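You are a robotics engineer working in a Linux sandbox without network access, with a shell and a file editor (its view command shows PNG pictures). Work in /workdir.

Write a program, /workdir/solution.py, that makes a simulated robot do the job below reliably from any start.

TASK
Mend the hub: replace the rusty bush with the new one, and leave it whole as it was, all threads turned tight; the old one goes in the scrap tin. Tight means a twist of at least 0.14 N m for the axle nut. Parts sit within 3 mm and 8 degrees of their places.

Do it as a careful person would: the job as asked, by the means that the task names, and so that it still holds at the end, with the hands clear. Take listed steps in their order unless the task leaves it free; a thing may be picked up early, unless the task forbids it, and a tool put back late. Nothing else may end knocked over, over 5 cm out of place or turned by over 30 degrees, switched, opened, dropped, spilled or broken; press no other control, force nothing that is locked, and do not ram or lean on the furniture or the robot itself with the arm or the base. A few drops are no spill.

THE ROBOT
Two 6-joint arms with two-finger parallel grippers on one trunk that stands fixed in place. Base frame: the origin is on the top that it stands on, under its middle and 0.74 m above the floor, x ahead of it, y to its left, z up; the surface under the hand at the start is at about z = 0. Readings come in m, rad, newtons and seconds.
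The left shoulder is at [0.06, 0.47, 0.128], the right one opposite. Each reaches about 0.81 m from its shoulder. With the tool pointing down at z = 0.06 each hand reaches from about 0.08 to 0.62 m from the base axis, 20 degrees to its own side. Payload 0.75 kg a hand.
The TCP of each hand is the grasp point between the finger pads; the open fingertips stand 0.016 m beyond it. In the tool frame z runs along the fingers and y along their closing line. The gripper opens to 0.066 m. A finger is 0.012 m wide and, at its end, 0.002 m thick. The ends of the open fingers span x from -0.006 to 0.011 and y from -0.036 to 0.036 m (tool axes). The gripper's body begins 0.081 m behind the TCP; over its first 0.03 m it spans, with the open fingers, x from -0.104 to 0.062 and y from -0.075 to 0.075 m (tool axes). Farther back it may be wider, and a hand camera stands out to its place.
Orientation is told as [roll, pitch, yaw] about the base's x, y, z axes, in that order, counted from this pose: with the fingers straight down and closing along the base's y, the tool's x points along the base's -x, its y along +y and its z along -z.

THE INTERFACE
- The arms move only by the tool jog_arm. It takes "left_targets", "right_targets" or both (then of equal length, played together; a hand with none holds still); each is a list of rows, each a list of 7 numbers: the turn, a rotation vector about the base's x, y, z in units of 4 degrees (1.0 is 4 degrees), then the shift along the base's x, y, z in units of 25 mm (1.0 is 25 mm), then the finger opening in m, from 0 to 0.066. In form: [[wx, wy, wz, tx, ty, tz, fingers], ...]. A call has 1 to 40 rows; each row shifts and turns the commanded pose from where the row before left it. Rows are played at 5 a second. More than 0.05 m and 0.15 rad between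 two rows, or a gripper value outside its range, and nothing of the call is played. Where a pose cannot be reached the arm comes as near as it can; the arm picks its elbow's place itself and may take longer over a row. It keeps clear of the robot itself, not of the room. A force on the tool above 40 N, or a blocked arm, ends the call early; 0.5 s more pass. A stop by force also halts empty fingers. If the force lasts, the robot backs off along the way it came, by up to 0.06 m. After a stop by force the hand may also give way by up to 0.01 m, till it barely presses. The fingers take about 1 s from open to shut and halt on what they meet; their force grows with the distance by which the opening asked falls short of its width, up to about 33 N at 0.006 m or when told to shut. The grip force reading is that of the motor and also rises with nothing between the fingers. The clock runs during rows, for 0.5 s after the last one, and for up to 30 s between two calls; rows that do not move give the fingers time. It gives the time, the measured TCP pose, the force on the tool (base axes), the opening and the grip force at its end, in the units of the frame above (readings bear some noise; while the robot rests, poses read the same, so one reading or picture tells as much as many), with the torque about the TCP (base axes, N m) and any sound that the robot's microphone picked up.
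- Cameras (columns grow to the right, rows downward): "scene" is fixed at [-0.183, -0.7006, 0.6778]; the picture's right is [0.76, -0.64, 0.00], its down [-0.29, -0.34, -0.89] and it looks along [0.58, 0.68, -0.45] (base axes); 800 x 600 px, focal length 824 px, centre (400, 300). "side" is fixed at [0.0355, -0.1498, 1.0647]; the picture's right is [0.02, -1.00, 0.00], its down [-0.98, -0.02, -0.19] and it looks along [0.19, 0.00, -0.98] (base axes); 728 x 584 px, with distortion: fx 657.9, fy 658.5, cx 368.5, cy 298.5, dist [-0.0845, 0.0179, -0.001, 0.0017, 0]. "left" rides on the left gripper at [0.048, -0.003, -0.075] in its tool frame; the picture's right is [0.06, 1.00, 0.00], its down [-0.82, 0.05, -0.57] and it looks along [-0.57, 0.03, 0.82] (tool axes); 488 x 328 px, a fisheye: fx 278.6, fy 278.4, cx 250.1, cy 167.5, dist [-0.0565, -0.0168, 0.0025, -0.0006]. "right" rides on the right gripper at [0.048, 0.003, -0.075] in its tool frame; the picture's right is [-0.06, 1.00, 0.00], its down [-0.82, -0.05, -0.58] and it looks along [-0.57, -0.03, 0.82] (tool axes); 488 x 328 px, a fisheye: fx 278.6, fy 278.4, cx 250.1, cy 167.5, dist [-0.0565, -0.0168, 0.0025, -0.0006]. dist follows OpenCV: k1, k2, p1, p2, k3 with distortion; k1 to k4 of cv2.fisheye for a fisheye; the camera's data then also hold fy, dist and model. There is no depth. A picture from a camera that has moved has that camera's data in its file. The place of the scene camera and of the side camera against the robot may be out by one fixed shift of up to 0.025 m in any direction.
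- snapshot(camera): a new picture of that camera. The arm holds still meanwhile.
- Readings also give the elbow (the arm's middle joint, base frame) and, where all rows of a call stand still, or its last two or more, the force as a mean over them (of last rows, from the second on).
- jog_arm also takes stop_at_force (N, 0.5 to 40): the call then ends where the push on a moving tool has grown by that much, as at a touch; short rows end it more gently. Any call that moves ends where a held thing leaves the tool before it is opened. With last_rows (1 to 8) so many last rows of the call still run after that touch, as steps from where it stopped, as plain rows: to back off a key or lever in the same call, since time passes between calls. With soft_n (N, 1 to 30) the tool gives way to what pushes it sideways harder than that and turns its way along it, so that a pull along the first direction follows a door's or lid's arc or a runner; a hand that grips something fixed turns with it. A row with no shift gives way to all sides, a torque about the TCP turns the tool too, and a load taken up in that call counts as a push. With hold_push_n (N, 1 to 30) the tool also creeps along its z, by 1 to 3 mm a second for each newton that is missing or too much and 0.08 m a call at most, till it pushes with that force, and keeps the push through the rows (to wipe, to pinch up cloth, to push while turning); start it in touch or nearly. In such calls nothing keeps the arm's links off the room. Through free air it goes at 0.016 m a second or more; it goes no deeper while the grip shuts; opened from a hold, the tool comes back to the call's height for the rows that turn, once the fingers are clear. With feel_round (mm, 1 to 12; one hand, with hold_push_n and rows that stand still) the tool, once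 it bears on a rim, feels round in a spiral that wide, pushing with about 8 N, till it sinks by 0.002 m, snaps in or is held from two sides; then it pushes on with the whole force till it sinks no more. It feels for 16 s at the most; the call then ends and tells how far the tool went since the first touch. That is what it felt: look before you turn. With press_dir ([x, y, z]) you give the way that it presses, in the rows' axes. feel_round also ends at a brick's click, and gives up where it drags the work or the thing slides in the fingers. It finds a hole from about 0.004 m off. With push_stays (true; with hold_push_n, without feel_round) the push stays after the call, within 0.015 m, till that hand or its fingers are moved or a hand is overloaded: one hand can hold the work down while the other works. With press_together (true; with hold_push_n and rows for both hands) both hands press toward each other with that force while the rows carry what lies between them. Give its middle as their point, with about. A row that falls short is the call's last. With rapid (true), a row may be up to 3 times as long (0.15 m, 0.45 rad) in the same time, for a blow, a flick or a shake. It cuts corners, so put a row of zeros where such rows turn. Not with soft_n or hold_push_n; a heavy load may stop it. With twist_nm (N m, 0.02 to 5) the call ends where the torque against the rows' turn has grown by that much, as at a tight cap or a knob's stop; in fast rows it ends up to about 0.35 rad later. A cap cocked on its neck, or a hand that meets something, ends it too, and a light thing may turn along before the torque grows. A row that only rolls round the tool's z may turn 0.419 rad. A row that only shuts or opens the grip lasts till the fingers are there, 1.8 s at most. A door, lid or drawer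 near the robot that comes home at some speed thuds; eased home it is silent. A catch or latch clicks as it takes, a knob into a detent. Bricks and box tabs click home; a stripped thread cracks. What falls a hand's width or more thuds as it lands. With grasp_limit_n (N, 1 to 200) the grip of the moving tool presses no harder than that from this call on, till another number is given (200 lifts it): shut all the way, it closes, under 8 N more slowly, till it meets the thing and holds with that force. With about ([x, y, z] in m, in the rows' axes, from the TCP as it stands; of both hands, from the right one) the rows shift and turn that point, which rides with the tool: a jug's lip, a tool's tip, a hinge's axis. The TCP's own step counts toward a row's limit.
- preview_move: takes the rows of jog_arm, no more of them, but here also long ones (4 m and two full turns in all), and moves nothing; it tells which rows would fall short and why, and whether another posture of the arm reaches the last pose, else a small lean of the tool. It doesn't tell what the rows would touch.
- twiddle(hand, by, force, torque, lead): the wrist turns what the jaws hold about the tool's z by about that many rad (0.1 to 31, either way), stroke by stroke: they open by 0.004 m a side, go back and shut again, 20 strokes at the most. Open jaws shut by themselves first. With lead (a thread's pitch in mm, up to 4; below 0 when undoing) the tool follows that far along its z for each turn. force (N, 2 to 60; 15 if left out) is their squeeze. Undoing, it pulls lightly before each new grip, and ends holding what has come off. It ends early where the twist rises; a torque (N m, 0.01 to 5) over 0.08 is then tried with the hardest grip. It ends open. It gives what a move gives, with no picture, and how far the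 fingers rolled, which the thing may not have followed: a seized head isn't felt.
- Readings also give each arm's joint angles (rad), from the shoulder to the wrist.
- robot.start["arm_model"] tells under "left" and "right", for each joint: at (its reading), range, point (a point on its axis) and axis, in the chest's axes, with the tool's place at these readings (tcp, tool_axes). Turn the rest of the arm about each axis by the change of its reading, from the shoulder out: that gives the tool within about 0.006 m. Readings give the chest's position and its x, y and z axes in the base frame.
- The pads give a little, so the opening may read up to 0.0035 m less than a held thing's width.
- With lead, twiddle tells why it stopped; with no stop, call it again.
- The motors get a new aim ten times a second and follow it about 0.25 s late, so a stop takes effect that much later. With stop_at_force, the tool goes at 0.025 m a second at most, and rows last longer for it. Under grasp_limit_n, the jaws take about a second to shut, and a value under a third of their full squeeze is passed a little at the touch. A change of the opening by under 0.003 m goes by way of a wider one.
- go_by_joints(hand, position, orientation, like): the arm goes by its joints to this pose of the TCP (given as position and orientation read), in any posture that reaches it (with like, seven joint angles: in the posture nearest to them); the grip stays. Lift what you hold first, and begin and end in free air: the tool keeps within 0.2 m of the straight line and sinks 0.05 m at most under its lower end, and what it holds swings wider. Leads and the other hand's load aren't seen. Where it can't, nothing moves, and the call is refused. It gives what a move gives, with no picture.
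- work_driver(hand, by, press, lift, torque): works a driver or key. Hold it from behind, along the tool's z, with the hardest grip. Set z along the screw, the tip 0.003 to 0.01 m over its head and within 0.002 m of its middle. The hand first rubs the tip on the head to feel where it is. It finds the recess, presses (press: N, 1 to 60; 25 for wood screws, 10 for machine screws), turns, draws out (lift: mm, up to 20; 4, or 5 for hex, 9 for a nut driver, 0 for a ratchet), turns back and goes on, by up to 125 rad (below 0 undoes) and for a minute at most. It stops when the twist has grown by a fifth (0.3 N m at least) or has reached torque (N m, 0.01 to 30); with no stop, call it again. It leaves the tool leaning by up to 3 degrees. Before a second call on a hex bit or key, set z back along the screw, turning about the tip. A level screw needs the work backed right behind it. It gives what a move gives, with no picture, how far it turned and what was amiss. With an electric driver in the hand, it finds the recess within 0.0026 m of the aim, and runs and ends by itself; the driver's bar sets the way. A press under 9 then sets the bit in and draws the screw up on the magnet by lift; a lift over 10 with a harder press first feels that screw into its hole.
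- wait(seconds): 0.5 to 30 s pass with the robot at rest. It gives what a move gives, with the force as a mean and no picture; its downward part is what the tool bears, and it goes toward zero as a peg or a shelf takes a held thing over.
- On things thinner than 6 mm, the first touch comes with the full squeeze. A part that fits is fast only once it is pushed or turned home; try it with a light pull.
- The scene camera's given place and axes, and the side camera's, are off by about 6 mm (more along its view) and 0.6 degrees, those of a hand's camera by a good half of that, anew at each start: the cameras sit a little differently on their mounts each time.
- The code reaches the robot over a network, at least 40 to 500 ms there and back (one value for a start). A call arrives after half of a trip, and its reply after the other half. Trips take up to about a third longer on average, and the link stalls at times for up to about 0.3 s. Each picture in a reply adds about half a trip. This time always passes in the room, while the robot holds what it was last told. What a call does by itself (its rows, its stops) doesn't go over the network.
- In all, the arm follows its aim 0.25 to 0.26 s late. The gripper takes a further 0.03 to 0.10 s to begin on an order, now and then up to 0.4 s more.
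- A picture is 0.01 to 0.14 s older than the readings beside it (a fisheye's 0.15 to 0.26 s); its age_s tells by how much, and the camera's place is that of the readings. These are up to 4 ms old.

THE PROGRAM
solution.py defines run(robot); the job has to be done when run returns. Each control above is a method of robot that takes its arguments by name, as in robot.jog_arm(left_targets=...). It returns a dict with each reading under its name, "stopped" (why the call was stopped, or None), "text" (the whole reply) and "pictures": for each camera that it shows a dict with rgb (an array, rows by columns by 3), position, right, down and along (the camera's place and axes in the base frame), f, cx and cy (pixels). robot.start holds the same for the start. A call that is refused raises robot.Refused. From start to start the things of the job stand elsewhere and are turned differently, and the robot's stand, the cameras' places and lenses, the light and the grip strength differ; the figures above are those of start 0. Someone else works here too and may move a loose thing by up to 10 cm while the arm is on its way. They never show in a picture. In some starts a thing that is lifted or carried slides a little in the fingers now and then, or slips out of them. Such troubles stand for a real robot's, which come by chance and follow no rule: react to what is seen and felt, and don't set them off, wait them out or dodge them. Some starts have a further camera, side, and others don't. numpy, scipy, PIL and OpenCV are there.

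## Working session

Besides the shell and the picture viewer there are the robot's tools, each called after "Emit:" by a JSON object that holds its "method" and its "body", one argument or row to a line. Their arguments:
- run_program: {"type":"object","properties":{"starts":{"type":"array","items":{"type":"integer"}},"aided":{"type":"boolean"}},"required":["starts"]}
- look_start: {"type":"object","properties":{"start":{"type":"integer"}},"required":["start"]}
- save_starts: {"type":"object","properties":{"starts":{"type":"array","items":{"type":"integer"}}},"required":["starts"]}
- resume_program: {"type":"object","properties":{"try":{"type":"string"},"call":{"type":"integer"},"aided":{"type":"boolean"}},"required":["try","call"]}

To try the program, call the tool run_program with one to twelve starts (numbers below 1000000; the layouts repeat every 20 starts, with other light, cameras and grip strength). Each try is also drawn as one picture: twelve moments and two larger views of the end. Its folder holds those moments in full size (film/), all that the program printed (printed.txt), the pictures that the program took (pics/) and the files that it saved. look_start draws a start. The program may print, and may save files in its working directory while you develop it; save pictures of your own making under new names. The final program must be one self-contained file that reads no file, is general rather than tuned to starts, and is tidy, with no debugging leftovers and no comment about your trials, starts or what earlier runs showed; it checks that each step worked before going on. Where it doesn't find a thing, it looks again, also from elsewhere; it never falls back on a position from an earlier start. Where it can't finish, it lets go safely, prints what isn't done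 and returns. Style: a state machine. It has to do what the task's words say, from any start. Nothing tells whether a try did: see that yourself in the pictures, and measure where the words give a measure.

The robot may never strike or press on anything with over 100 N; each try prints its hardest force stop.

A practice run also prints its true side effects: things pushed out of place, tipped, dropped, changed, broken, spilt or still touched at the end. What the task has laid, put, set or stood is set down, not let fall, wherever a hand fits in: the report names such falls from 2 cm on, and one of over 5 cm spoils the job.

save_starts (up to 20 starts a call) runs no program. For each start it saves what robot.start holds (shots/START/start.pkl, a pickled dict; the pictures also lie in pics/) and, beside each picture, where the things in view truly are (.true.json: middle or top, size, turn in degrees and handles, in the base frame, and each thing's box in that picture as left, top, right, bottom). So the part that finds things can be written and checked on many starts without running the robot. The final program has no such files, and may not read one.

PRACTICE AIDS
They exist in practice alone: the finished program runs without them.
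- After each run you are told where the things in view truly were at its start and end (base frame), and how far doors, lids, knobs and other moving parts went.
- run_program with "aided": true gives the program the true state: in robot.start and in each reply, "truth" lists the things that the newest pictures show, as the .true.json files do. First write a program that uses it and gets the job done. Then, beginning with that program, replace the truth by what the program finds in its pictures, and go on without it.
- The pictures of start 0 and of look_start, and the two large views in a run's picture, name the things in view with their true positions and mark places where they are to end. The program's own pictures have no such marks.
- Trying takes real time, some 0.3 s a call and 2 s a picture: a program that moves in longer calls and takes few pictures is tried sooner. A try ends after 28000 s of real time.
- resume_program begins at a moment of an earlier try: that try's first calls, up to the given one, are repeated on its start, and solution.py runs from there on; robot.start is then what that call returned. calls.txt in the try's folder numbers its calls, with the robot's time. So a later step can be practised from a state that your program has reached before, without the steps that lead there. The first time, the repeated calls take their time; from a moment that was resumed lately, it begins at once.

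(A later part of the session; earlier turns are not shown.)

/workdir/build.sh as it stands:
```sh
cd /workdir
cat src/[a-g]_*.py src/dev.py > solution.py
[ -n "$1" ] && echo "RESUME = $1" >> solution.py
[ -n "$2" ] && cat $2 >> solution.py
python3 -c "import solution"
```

```bash
cd /workdir && cat src/e_bench.py src/c_parts.py
```

```text
class Bench:
    """What is known about the things on the bench, and which poses of a hand they allow."""

    def __init__(self):
        self.parts = Nut(), Spacer(), Sprocket(), RustyBush(), NewBush()
        self.nut, self.spacer, self.sprocket, self.rusty, self.bush = self.parts
        self.hub = self.tin = self.socket = None

    def bush_seat(self, k):
        return Fit(at_height(self.hub.place(seat_of(k)), BUSH_TOP), self.hub.R)

    def seat(self, part):
        if part.entry == BUSH_TOP:
            return self.bush_seat(self.socket)
        return Fit(at_height(self.hub.p, part.top), self.hub.R)

    def obstacles(self, without):
        """Upright slabs with round ends, as (one end, other end, radius, top)."""
        columns = [(np.zeros(3), 0.07, 0.25)]
        if self.hub:
            columns += [(self.hub.p, radius, top) for radius, top in (
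                (0.095, 0.022), (0.067, HUB_TOP), (0.016, BUSH_TOP), (0.006, AXLE_TOP))]
            columns += [(self.bush_seat(k).p, 0.013, BUSH_TOP) for k in range(4) if k != self.socket]
        for part in self.parts:
            if part.pose and part not in without:
                middle, summit = part.middle(part.pose), part.summit(part.pose)
                columns += [(middle, part.radius, summit - part.boss), (middle, part.width / 2, summit)]
        slabs = [(p, p, radius, top) for p, radius, top in columns]
        if self.tin:
            corners = self.tin.place(np.array([(1, 1, 0), (1, -1, 0), (-1, -1, 0), (-1, 1, 0)]) * [0.053, 0.041, 0])
            slabs += [(a, b, 0.004, 0.046) for a, b in zip(corners, np.roll(corners, 1, 0))]
        return slabs

    def overlap(self, points, margin, without=()):
        """How far the points would have to rise to be over all that lies within margin."""
        depth = -1.0
        for a, b, radius, top in self.obstacles(without):
            along, offset = (b - a)[:2], points[:, :2] - a[:2]
            share = np.clip(offset @ along / (along @ along + 1e-12), 0, 1)
            near = np.linalg.norm(offset - share[:, None] * along, axis=1) < radius + margin
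            depth = max(depth, (top - points[near, 2]).max(initial=-1))
        return depth

    def allows(self, arm, part, tool, lift, stretch):
        """Whether the arm reaches a pose and the one so far over it, with the hand open round the part and clear."""
        over = tool.shifted(UP * lift)
        return (max(arm.stretch(tool), arm.stretch(over)) < stretch and tool.place(BODY)[:, 2].min() > 0.022
                and self.overlap(tool.place(hand_points(part.width + 0.02)), 0.005, [part]) < -0.001
                and arm.joints(tool) is not None and arm.joints(over) is not None)

    def spin(self, arm, part, pose, hold, spins, lift):
        """The pose, turned by one of the spins so that the arm can put the part there; None if none will do."""
        bearing = arm.kin.bearing(pose.p)
        for spin in sorted(spins, key=lambda spin: abs(wrap((pose @ hold.inverse()).yaw + spin - np.pi - bearing))):
            if self.allows(arm, part, (pose.spun(spin) @ hold.inverse()).shifted(UP * 0.005), lift - 0.005, part.stretch):
                return pose.spun(spin)
        return None

    def lift_height(self, part):
        """How far the part has to go straight up from where it is."""
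        if part.pose.p[2] > HUB_TOP and apart(part.pose.p, self.seat(part).p) < 0.01:
            return max(part.rise(part.pose), 0.015)
        return 0.03

    def hold(self, arm, part, for_hub, leans=None):
        """The most upright way to take the part where it stands, that also serves at its seat if asked; or None."""
        ahead = arm.kin.bearing(part.pose.p) - part.pose.yaw
        ways = [(yaw, lean) for yaw in np.arange(0, 2 * np.pi - 0.01, part.period or 10 * DEG)
                for lean in np.array(leans or range(-20, part.lean + 1, 2)) * DEG]
        seat = self.seat(part)
        for yaw, lean in sorted(ways, key=lambda way: max(way[1], -1.3 * way[1]) + 0.1 * abs(wrap(way[0] - ahead))):
            hold = part.hold(yaw, lean)
            if self.allows(arm, part, part.pose @ hold.inverse(), self.lift_height(part), part.stretch - 0.003) and (
                    not for_hub or self.spin(arm, part, seat, hold, part.spins(), part.rise(seat) + 0.004)):
                return hold
        return None

    def lying_hold(self, arm, part):
        """The best way to get at the lying part, whose top is then the end that faces the camera; or None."""
        ends = sorted(part.ends(part.pose), key=lambda end: end.R[:, 2] @ toward(arm.kin.bearing(end.p)))
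        ways = [(rank + 4 * (end is ends[1]), lean * DEG, end) for end in ends for rank, lean in enumerate(part.lying_leans)]
        for _, lean, end in sorted(ways, key=lambda way: way[0]):
            hold = part.lying_hold(lean)
            if self.allows(arm, part, end @ hold.inverse(), 0.04, part.stretch):
                part.pose = end
                return hold
        return None

    def putting(self, arm, spot, tilts=None):
        """The held part's pose on the spot: tipped as asked; else upright, or so that it rights itself, or lying."""
        part = arm.part
        axis = unit(np.cross(UP, arm.hold.R[2]) + 1e-9)
        for tilt in np.array(tilts or [0, 8, 16, 24, 30] + [90] * part.pose.lies) * DEG:
            pose = Fit(spot, turn(axis * tilt))
            pose = pose.shifted(at_height(spot - part.middle(pose), spot[2] - pose.place(part.hull())[:, 2].min()))
            pose = self.spin(arm, part, pose, arm.hold, np.arange(0, 360, 10) * DEG, 0.03)
            if pose:
                return pose
        raise Setback(f'the {arm.name} arm cannot put the {part.name} down there')

    def viewpoint(self, arm, point, distance, yaw=None, slant=0.0):
        """A pose of the tool that shows the point from about that distance, leaning by about slant; or None."""
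        aside = (10 if arm.part else 22) * DEG
        sight = np.array([-np.sin(aside), 0, np.cos(aside)])
        for farther in np.arange(0, 0.15, 0.02):
            for lean in sorted(np.arange(-35, 50, 5) * DEG, key=lambda lean: abs(lean - slant)):
                R = tool_axes(arm.kin.bearing(point) if yaw is None else yaw, lean)
                pose = Fit(point - R @ (arm.mount.p + sight * (distance + farther)), R)
                points = pose.place(arm.points())
                if (arm.stretch(pose) < 0.95 and apart(pose.p, arm.kin.shoulder) > 0.2 and points[:, 2].min() > 0.095
                        and arm.joints(pose) is not None and self.overlap(points, 0.015, [arm.part]) < -0.012):
                    return pose
        return None

    def route(self, arm, goal):
        """Poses that lead to the goal over everything between, and no higher. A held part is carried low."""
        points = arm.points()
        way = [arm.tool] + [arm.pose(q) for q in arm.line(arm.q, goal, 0.02)]
        needed = []
        for pose in way:
            if arm.part:
                pose = Fit(at_height(pose.p, min(arm.tool.p[2], goal.p[2])), pose.R)
            for _ in range(2):
                placed = pose.place(points)
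                rise = max(0, self.overlap(placed, 0.02, [arm.part]) + 0.015, 0.06 - placed[:, 2].min())
                pose = arm.within_reach(pose.shifted(UP * rise))
            needed.append(pose.p[2])
        needed = np.max([needed[:1] + needed[:-1], needed, needed[1:] + needed[-1:]], axis=0)
        heights = np.minimum(np.maximum.accumulate(needed), np.maximum.accumulate(needed[::-1])[::-1])
        return [arm.within_reach(Fit(at_height(pose.p, z), pose.R)) for pose, z in zip(way, heights)] + [goal]

    def free_spot(self, arms, part, view, centre):
        """The place near centre that these arms reach, where the picture shows bare ground and nothing known is near."""
        places, doubt = bare_places(view, centre, part.radius * 0.6 + 0.014)
        usable = (places[:, 0] > 0.15) & (places[:, 0] < 0.44 - part.radius)
        for arm in arms:
            usable &= np.abs(np.linalg.norm((places - arm.kin.shoulder)[:, :2], axis=1) - 0.395) < 0.155
        for other in self.parts:
            if other is not part and other.spot is not None:
                usable &= np.linalg.norm((places - other.spot)[:, :2], axis=1) > other.radius + part.radius + 0.04
        cost = doubt + 1.5 * np.linalg.norm((places - centre)[:, :2], axis=1)
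        for k in np.argsort(cost):
            if usable[k] and self.overlap(places[k:k + 1], part.radius + part.room, [part]) <= 0:
                return places[k]
        return None


class Part:
    """A loose part, with its frame in the middle of its top face.

    pose is where it was last known to be, and seated tells that this is its place on the hub.
    """

    boss = 0.0
    period = None
    entry = AXLE_TOP
    stretch = 0.955
    lean = 26
    room = 0.055
    lying_leans = range(38, -20, -4)

    def __init__(self, name, face, top, width, height, depth):
        self.name, self.top, self.width, self.height, self.depth = name, top, width, height, depth
        self.radius = width / 2
        self.face, self.barrel = Shape(face), barrel_shape(width / 2, height)
        self.end = Shape(face + [(circle(width / 2, -height, 36), 'foot', 'foot', 0)])
        self.pinch = np.array([0.003, 0, TIP - 0.004])
        self.pose, self.seated, self.spot = None, False, None

    def hull(self):
        return np.vstack([circle(self.radius, z, 16)[0] for z in (0, -self.height)])

    def middle(self, fit):
        return fit.p - fit.R[:, 2] * self.height / 2

    def summit(self, fit):
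        return max(fit.place(self.hull())[:, 2].max(), fit.p[2] + self.boss)

    def rise(self, fit):
        """How far it has to go up from this pose on its seat to be clear."""
        return self.entry + HOVER - fit.p[2] + self.height

    def standing(self, spot, yaw=0.0):
        return Fit(spot + UP * self.height, about_z(yaw))

    def lying(self, spot, yaw):
        """On its side, with the top face toward yaw."""
        R = about_z(yaw) @ turn([0, np.pi / 2, 0]) @ about_z(np.pi / 2)
        return Fit(spot + UP * self.width / 2 + R[:, 2] * self.height / 2, R)

    def ends(self, fit):
        """The two ways to tell how it lies: with either end as its top."""
        return [self.lying(self.middle(fit) - UP * self.width / 2, heading(fit.R[:, 2] * side)) for side in (1, -1)]

    def resting(self, fit):
        """The nearest pose in which it stands or lies level."""
        return self.ends(fit)[0] if fit.lies else self.standing(self.middle(fit) - UP * self.height / 2, fit.yaw)

    def hold(self, yaw, lean):
        """Its pose in a tool that takes it from above, turned against it by yaw."""
        R = tool_axes(yaw, lean)
        below = 0.004 * np.cos(lean) + 0.005 * abs(np.sin(lean))
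        return Fit(UP * (self.boss - self.depth + below) - R @ self.pinch, R).inverse()

    def lying_hold(self, lean):
        """Its pose in a tool that takes it as it lies, with the camera facing its top."""
        pose, R = self.lying(np.zeros(3), np.pi), tool_axes(0, lean)
        return Fit(np.array([-self.height / 6, 0, self.width / 2 - 0.002]) - R @ self.pinch, R).inverse() @ pose

    def spins(self):
        """The turns about its axis that make no difference on the hub."""
        return np.arange(-180, 180, 10) * DEG

    def locate(self, view, guess, radius, depth=0.007, tilt=0.015):
        """The best fit of its face within radius of the guess, and up to depth nearer or farther."""
        sight = guess.p - view.p
        reach = int(radius / np.linalg.norm(sight) * view.focal[0]) + 1
        if guess.lies:
            shape, spins = self.end, np.arange(-3, 4) * 8 * DEG
        else:
            shape, spins = self.face, np.arange(-0.4, 0.5, 0.2) * self.period if self.period else [0.0]
        rough = [best(slide(view, shape, guess.shifted(unit(sight) * farther).spun(spin), reach) for spin in spins)
                 for farther in (-depth, 0, depth)]
        return best(fit_shape(view, shape, fit, FINE, 0.005, tilt, 0.15 if len(spins) > 1 else tilt) for fit in rough)

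    def in_hand(self, view, tool, hold):
        """Its pose in the fingers. Distance and tilt show poorly, so they stay unless it has clearly slid or tipped."""
        def seen(tip, reach):
            guess = slide(view, self.face, tool @ Fit(hold.p, turn([0, tip, 0]) @ hold.R), reach)
            return fit_shape(view, self.face, guess, FINE, 0.003, 0.01, 0.05)

        held, fit = tool @ hold, seen(0, 8)
        kept = Fit(view.p + unit(fit.p - view.p) * np.linalg.norm(held.p - view.p), held.R, fit.share)
        slid = np.linalg.norm(kept.p - held.p) > 1.5 * MM
        if slid or fit.share < 0.8:
            other = best(seen(tip, 22) for tip in np.arange(-6, 7) * 5 * DEG)
            moved = np.linalg.norm(np.cross(other.p - held.p, unit(held.p - view.p))) > 1.5 * MM
            if (moved or other.R[:, 2] @ held.R[:, 2] < np.cos(8 * DEG)) and other.share > fit.share + 0.15:
                return other
        return fit if slid else kept

    def sits(self, view, seat):
        """Whether the picture shows it on its seat."""
        fit = self.locate(view, seat, 0.004)
        note('seated', self.name, round(fit.share, 2), change(fit, seat))
        return fit.share > 0.8 and apart(view.on_level(view.project(fit.p), seat.p[2]), seat.p) < 0.0035

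    def scan(self, view, level, centre, radius, count=4):
        """The likeliest standing and lying poses of the part on a level within radius of centre."""
        rows, columns = view.clear.shape
        tiles = np.stack(np.meshgrid(np.arange(20, columns, 40), np.arange(20, rows, 40)), -1).reshape(-1, 2)
        standing, lying = [], []
        for tile in tiles[view.ray(tiles)[:, 2] < -0.45]:
            spot = view.on_level(tile, level)
            if (apart(spot, centre) < radius + 0.1 * np.linalg.norm(spot - view.p)
                    and view.clear[tile[1] - 20:tile[1] + 20, tile[0] - 20:tile[0] + 20].any()):
                standing.append(slide(view, self.face, self.standing(spot), 20))
                lying += [slide(view, self.barrel, self.lying(spot, heading(view.p - spot) + yaw), 20, 2)
                          for yaw in np.arange(-90, 90, 15) * DEG]
        standing, lying = (distinct([fit for fit in fits if apart(fit.p, centre) < radius], count)
                           for fits in (standing, lying))
        return [self.locate(view, fit, 0.002) for fit in standing], lying


class Nut(Part):
    period = np.pi / 3
    stretch = 0.978
    lying_leans = (4, 8, 0, 12, 16, 20, -4, -8)

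    def __init__(self):
        face = [(hexagon(0.01047, 0, shares=np.linspace(0.2, 0.8, 6)), 'rim', 'rim', 0),
                (circle(0.006, 0, 24, side=-1), 'flat', 'bores', 0)]
        super().__init__('axle nut', face, NUT_FREE + 0.011, 0.019, 0.011, 0.008)
        self.radius, self.pinch[0] = 0.011, 0.0
        self.walls = Shape([(hexagon(0.01097, z, shares=np.linspace(0.15, 0.85, 8)), 'foot', name, 0)
                            for z, name in ((0.0012, 'rim'), (-0.0094, 'foot'))]
                           + [(circle(0.0063, 0.0009, 24), 'foot', 'bore', 0)])

    def lying_hold(self, lean):
        """Its corners give no grip, so the fingertips go behind it, to tip it over."""
        R = tool_axes(0, lean)
        return Fit(np.array([0.023 + 0.012 * np.tan(lean), 0, 0.007]) - R[:, 2] * TIP, R).inverse() @ self.lying(np.zeros(3), np.pi)

    def on_axle(self, view, axle):
        """Its height and turn on the axle, from the edges that face the camera."""
        tries = [slide(view, self.walls, Fit(at_height(axle, z), about_z(yaw)), 0)
                 for z in np.arange(NUT_SEAT - 0.001, NUT_FREE + 0.004, 0.0005) + self.height
                 for yaw in np.arange(0, self.period, 5 * DEG)]
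        return fit_shape(view, self.walls, best(tries), FINE[1:], 0.0003, 0.005, 0.1, 0.002)

    def sits(self, view, seat):
        """Its brass shows against the grey of the boss."""
        fit = self.on_axle(view, seat.p)
        brass = tint(ring_colour(view, fit.p - UP * 0.005, 0.01), ring_colour(view, at_height(seat.p, BOSS_TOP), 0.0155))
        note('seated nut', round(fit.share, 2), round(brass, 2), change(fit, seat))
        return fit.share > 0.45 and brass > 0.33


class Spacer(Part):
    def __init__(self):
        face = [(circle(0.01084, 0, 36), 'rim', 'rim', 0), (circle(0.0067, 0, 24, side=-1), 'flat', 'bores', 0)]
        super().__init__('spacer', face, NUT_SEAT, 0.022, 0.014, 0.010)

    def sits(self, view, seat):
        """Its wall shows dark against the boss."""
        wall, boss = ring_colour(view, seat.p - UP * 0.009, 0.011), ring_colour(view, at_height(seat.p, BOSS_TOP), 0.0155)
        note('seated spacer', round(wall.sum() / boss.sum(), 2))
        return wall.sum() < 0.72 * boss.sum()


class NewBush(Part):
    entry = BUSH_TOP

    def __init__(self):
        face = [(circle(0.01145, 0, 36), 'flat', 'rim', 1), (circle(0.00675, 0, 36, side=-1), 'flat', 'bores', 1)]
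        super().__init__('new bush', face, BUSH_TOP, 0.026, 0.024, 0.0085)


class RustyBush(Part):
    entry = BUSH_TOP

    def __init__(self):
        face = [(circle(0.0125, 0, 36), 'rim', 'rim', 0), (circle(0.00505, 0, 16, side=-1), 'flat', 'bores', 0)]
        super().__init__('rusty bush', face, BUSH_TOP, 0.026, 0.024, 0.0085)

    def sits(self, view, seat):
        return rust(view, seat.p) > 0.12


class Sprocket(Part):
    """Its frame lies in the middle of its plate's top; it is taken by its boss."""

    boss = BOSS_TOP - PLATE
    lean = 34
    room = 0.03

    def __init__(self):
        super().__init__('sprocket', [(circle(0.069, 0, 36), 'rim', 'rim', 0)], PLATE, 0.042, 0.026, 0.011)
        self.radius = 0.069

    def hull(self):
        return np.vstack([circle(radius, z, count)[0] for radius, z, count in (
            (0.069, -0.007, 36), (0.05, -0.007, 24), (0.04, -0.026, 20), (0.02, -0.026, 12))] + [-UP * 0.026])

    def spins(self):
        return [0.0]

    def resting(self, fit):
        return fit if fit.tilt > 2.5 * DEG else super().resting(fit)

    def locate(self, view, guess, radius, depth=None, tilt=None):
        return find_sprocket(view, guess, radius, 20 * DEG, 45 * DEG)

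    def in_hand(self, view, tool, hold):
        return find_sprocket(view, tool @ hold, 0.008, 20 * DEG, 15 * DEG)

    def sits(self, view, seat):
        fit = self.locate(view, seat, 0.008)
        note('seated sprocket', round(fit.share, 2), change(fit, seat))
        return (fit.share > SURE and apart(fit.p, seat.p) < 0.012 and abs(fit.p[2] - seat.p[2]) < 0.008
                and abs(wrap(fit.yaw - seat.yaw)) < 6 * DEG)

    def scan(self, view, level, centre, radius, count=3):
        places = grid(at_height(centre, level + self.height), radius, 0.005)
        score = toothed(view, places, np.eye(3)[None], 2.5)
        rough = distinct([Fit(places[k], np.eye(3), score[k]) for k in np.argsort(-score)[:400]], count, 0.04)
        return [self.locate(view, fit, 0.015) for fit in rough], []


def distinct(fits, count, spacing=0.015):
    """The best fits that lie apart from each other."""
    chosen = []
    for fit in sorted(fits, key=lambda fit: -fit.share):
        if len(chosen) < count and all(apart(fit.p, other.p) > spacing for other in chosen):
            chosen.append(fit)
    return chosen


def find_bare_hub(view, guess, shape, radius, play):
    """The best fit of the bare hub within radius of the guess; play tells how far off its angles may be."""
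    sight = guess.p - view.p
    reach = int(radius / np.linalg.norm(sight) * view.focal[0]) + 1
    rough = [best(slide(view, shape, Fit(guess.p + sight * height / sight[2], guess.R @ about_z(spin)), reach, 1 + reach // 20)
                  for spin in (-play, 0, play)) for height in np.arange(-3, 4) * 0.003]
    return best(fit_shape(view, shape, fit, ((4, None),) + FINE, tilt=play, spin=play, anchor=Fit(fit.p, guess.R))
                for fit in rough + [guess])


def ring_colour(view, centre, radius):
    """The colour on that side of a level ring which faces the camera."""
    P, N, _ = circle(radius, 0, 36)
    near = N @ unit(at_height(view.p - centre, 0)) > 0.3
    return np.median(view.colours(view.project(centre + P[near])), 0) + 10


def tint(colour, grey):
    """How much blue a colour lacks against red, as a share; grey tells the colour cast."""
    return float(1 - colour[2] / colour[0] * grey[0] / grey[2])


def rust(view, top):
    """How brown the face of a bush shows against the hub round it."""
    return tint(ring_colour(view, top, 0.0095), ring_colour(view, at_height(top, HUB_TOP), 0.016))


def is_red(colours):
    red, green, blue = np.moveaxis(colours, -1, 0)
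    return (red > 1.35 * green + 12) & (green - blue < 0.22 * (red - green))


def tin_outline(margin):
    corners = np.array([(1, 1, 0), (-1, 1, 0), (-1, -1, 0), (1, -1, 0)]) * (np.array([0.055, 0.0425, 0]) + margin)
    return polygon(corners, np.linspace(0.2, 0.8, 5))[0]


def redness(view):
    red = is_red(cv2.GaussianBlur(view.image, (0, 0), 1)) & view.clear
    return cv2.GaussianBlur(red.astype(np.float32), (0, 0), 1.5)


def tin_scores(view, red, places, yaw, least):
    """How well the red tin suits each place; less than the share least of its rim in view counts against it."""
    a, b = (view.project(tin_outline(margin) @ about_z(yaw).T + places[:, None]) for margin in (-0.007, 0.007))
    seen = view.sees(a) & view.sees(b)
    gain = (view.colours(a, red) - view.colours(b, red)) * seen
    return gain.sum(1) / np.maximum(seen.sum(1), least * seen.shape[1])


def find_tin(view):
    """The pose of the red tin's rim, if the picture shows most of it."""
    red = redness(view)
    _, _, sizes, middles = cv2.connectedComponentsWithStats((red > 0.5).astype(np.uint8))
    fits = []
    for middle in middles[1:][(sizes[1:, 4] > 800) & (view.ray(middles[1:])[:, 2] < -0.6)]:
        places = grid(view.on_level(middle, TIN_TOP), 0.03, 0.004)
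        for yaw in np.arange(0, 180, 7.5) * DEG:
            score = tin_scores(view, red, places, yaw, 0.7)
            fits.append(Fit(places[score > score.max() - 0.02].mean(0), about_z(yaw), score.max()))
    return best(fits) if fits and best(fits).share > 0.72 else None


def bare_places(view, centre, radius):
    """Places round centre where the picture shows bare ground within radius, and how doubtful each of them is."""
    step = 0.003
    places = grid(at_height(centre, BOARD / 2), 0.18, step)
    size = int(round(np.sqrt(len(places))))
    uv = view.project(places).reshape(size, size, 2)
    colours = view.colours(uv, cv2.GaussianBlur(view.image, (0, 0), 1))
    shade = cv2.GaussianBlur(np.log(np.maximum(colours, 0) + 20), (0, 0), 0.7)
    busy = np.hypot(cv2.Sobel(shade, -1, 1, 0), cv2.Sobel(shade, -1, 0, 1)).max(2)
    busy[~view.sees(uv) | is_red(colours)] = 9
    busy[[0, -1]] = busy[:, [0, -1]] = 9
    near, wide = (cv2.dilate(busy, cv2.getStructuringElement(cv2.MORPH_ELLIPSE, (2 * int(r / step) + 1,) * 2)).ravel()
                  for r in (radius, radius + 0.025))
    return places[near < 0.8], (np.maximum(near, 0.3) + 0.4 * np.clip(wide, 0.5, 1.5))[near < 0.8]
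```

```bash
cd /workdir && grep -l "INJECTED" runs/*/trace.txt 2>/dev/null; ls runs | tr '\n' ' '; ls x_*.py; df -h /workdir | tail -1; tail -3 solution.py
```

```text
002_start1 003_start13 004_start13 005_start13 005_start14 006_start14 007_start14 008_start13 009_start13 010_start13 011_start13 012_start13 013_start13 014_start13 015_start10 015_start16 015_start19 015_start5 015_start7 015_start8 016_start19 017_start19 018_start13 019_start13 020_start13 021_start13 022_start13 023_start13 024_start13 025_start13 026_start13 027_start13 028_start13 029_start10 029_start14 029_start7 029_start8 030_start13 031_start13 032_start14 032_start16 032_start7 032_start8 033_start0 033_start1 033_start14 033_start16 033_start2 033_start3 034_start14 035_start11 035_start12 035_start15 035_start16 035_start17 035_start18 035_start19 035_start34 035_start4 035_start5 035_start6 035_start9 036_start14 x_cal.py
x_drop.py
x_t.py
/dev/vda        252G  3.6G   78G   5% /
    note('mount', job.left.mount.share, job.right.mount.share)
    if 'experiment' in globals(): return experiment(job)
    job.work()
```

```bash
cd /workdir && rm x_drop.py && cat x_t.py | head -40; ./build.sh; grep -c RESUME solution.py
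```

```text
def experiment(job):
    arm, nut = job.right, job.nut
    for k in range(3):
        job.sight_nut(job.visit_hub(arm)); nut.seated = True
        job.reach_for_nut(arm); job.grip_nut(arm, 0.5)
        came = job.lift(arm, nut)
        say('came', came)
        if not came: return
        arm.move(arm.tool.shifted(UP * 0.012))
        job.insert(arm)
        job.sight_nut(job.visit_hub(arm))
        say('height', job.nut_height())
4
```

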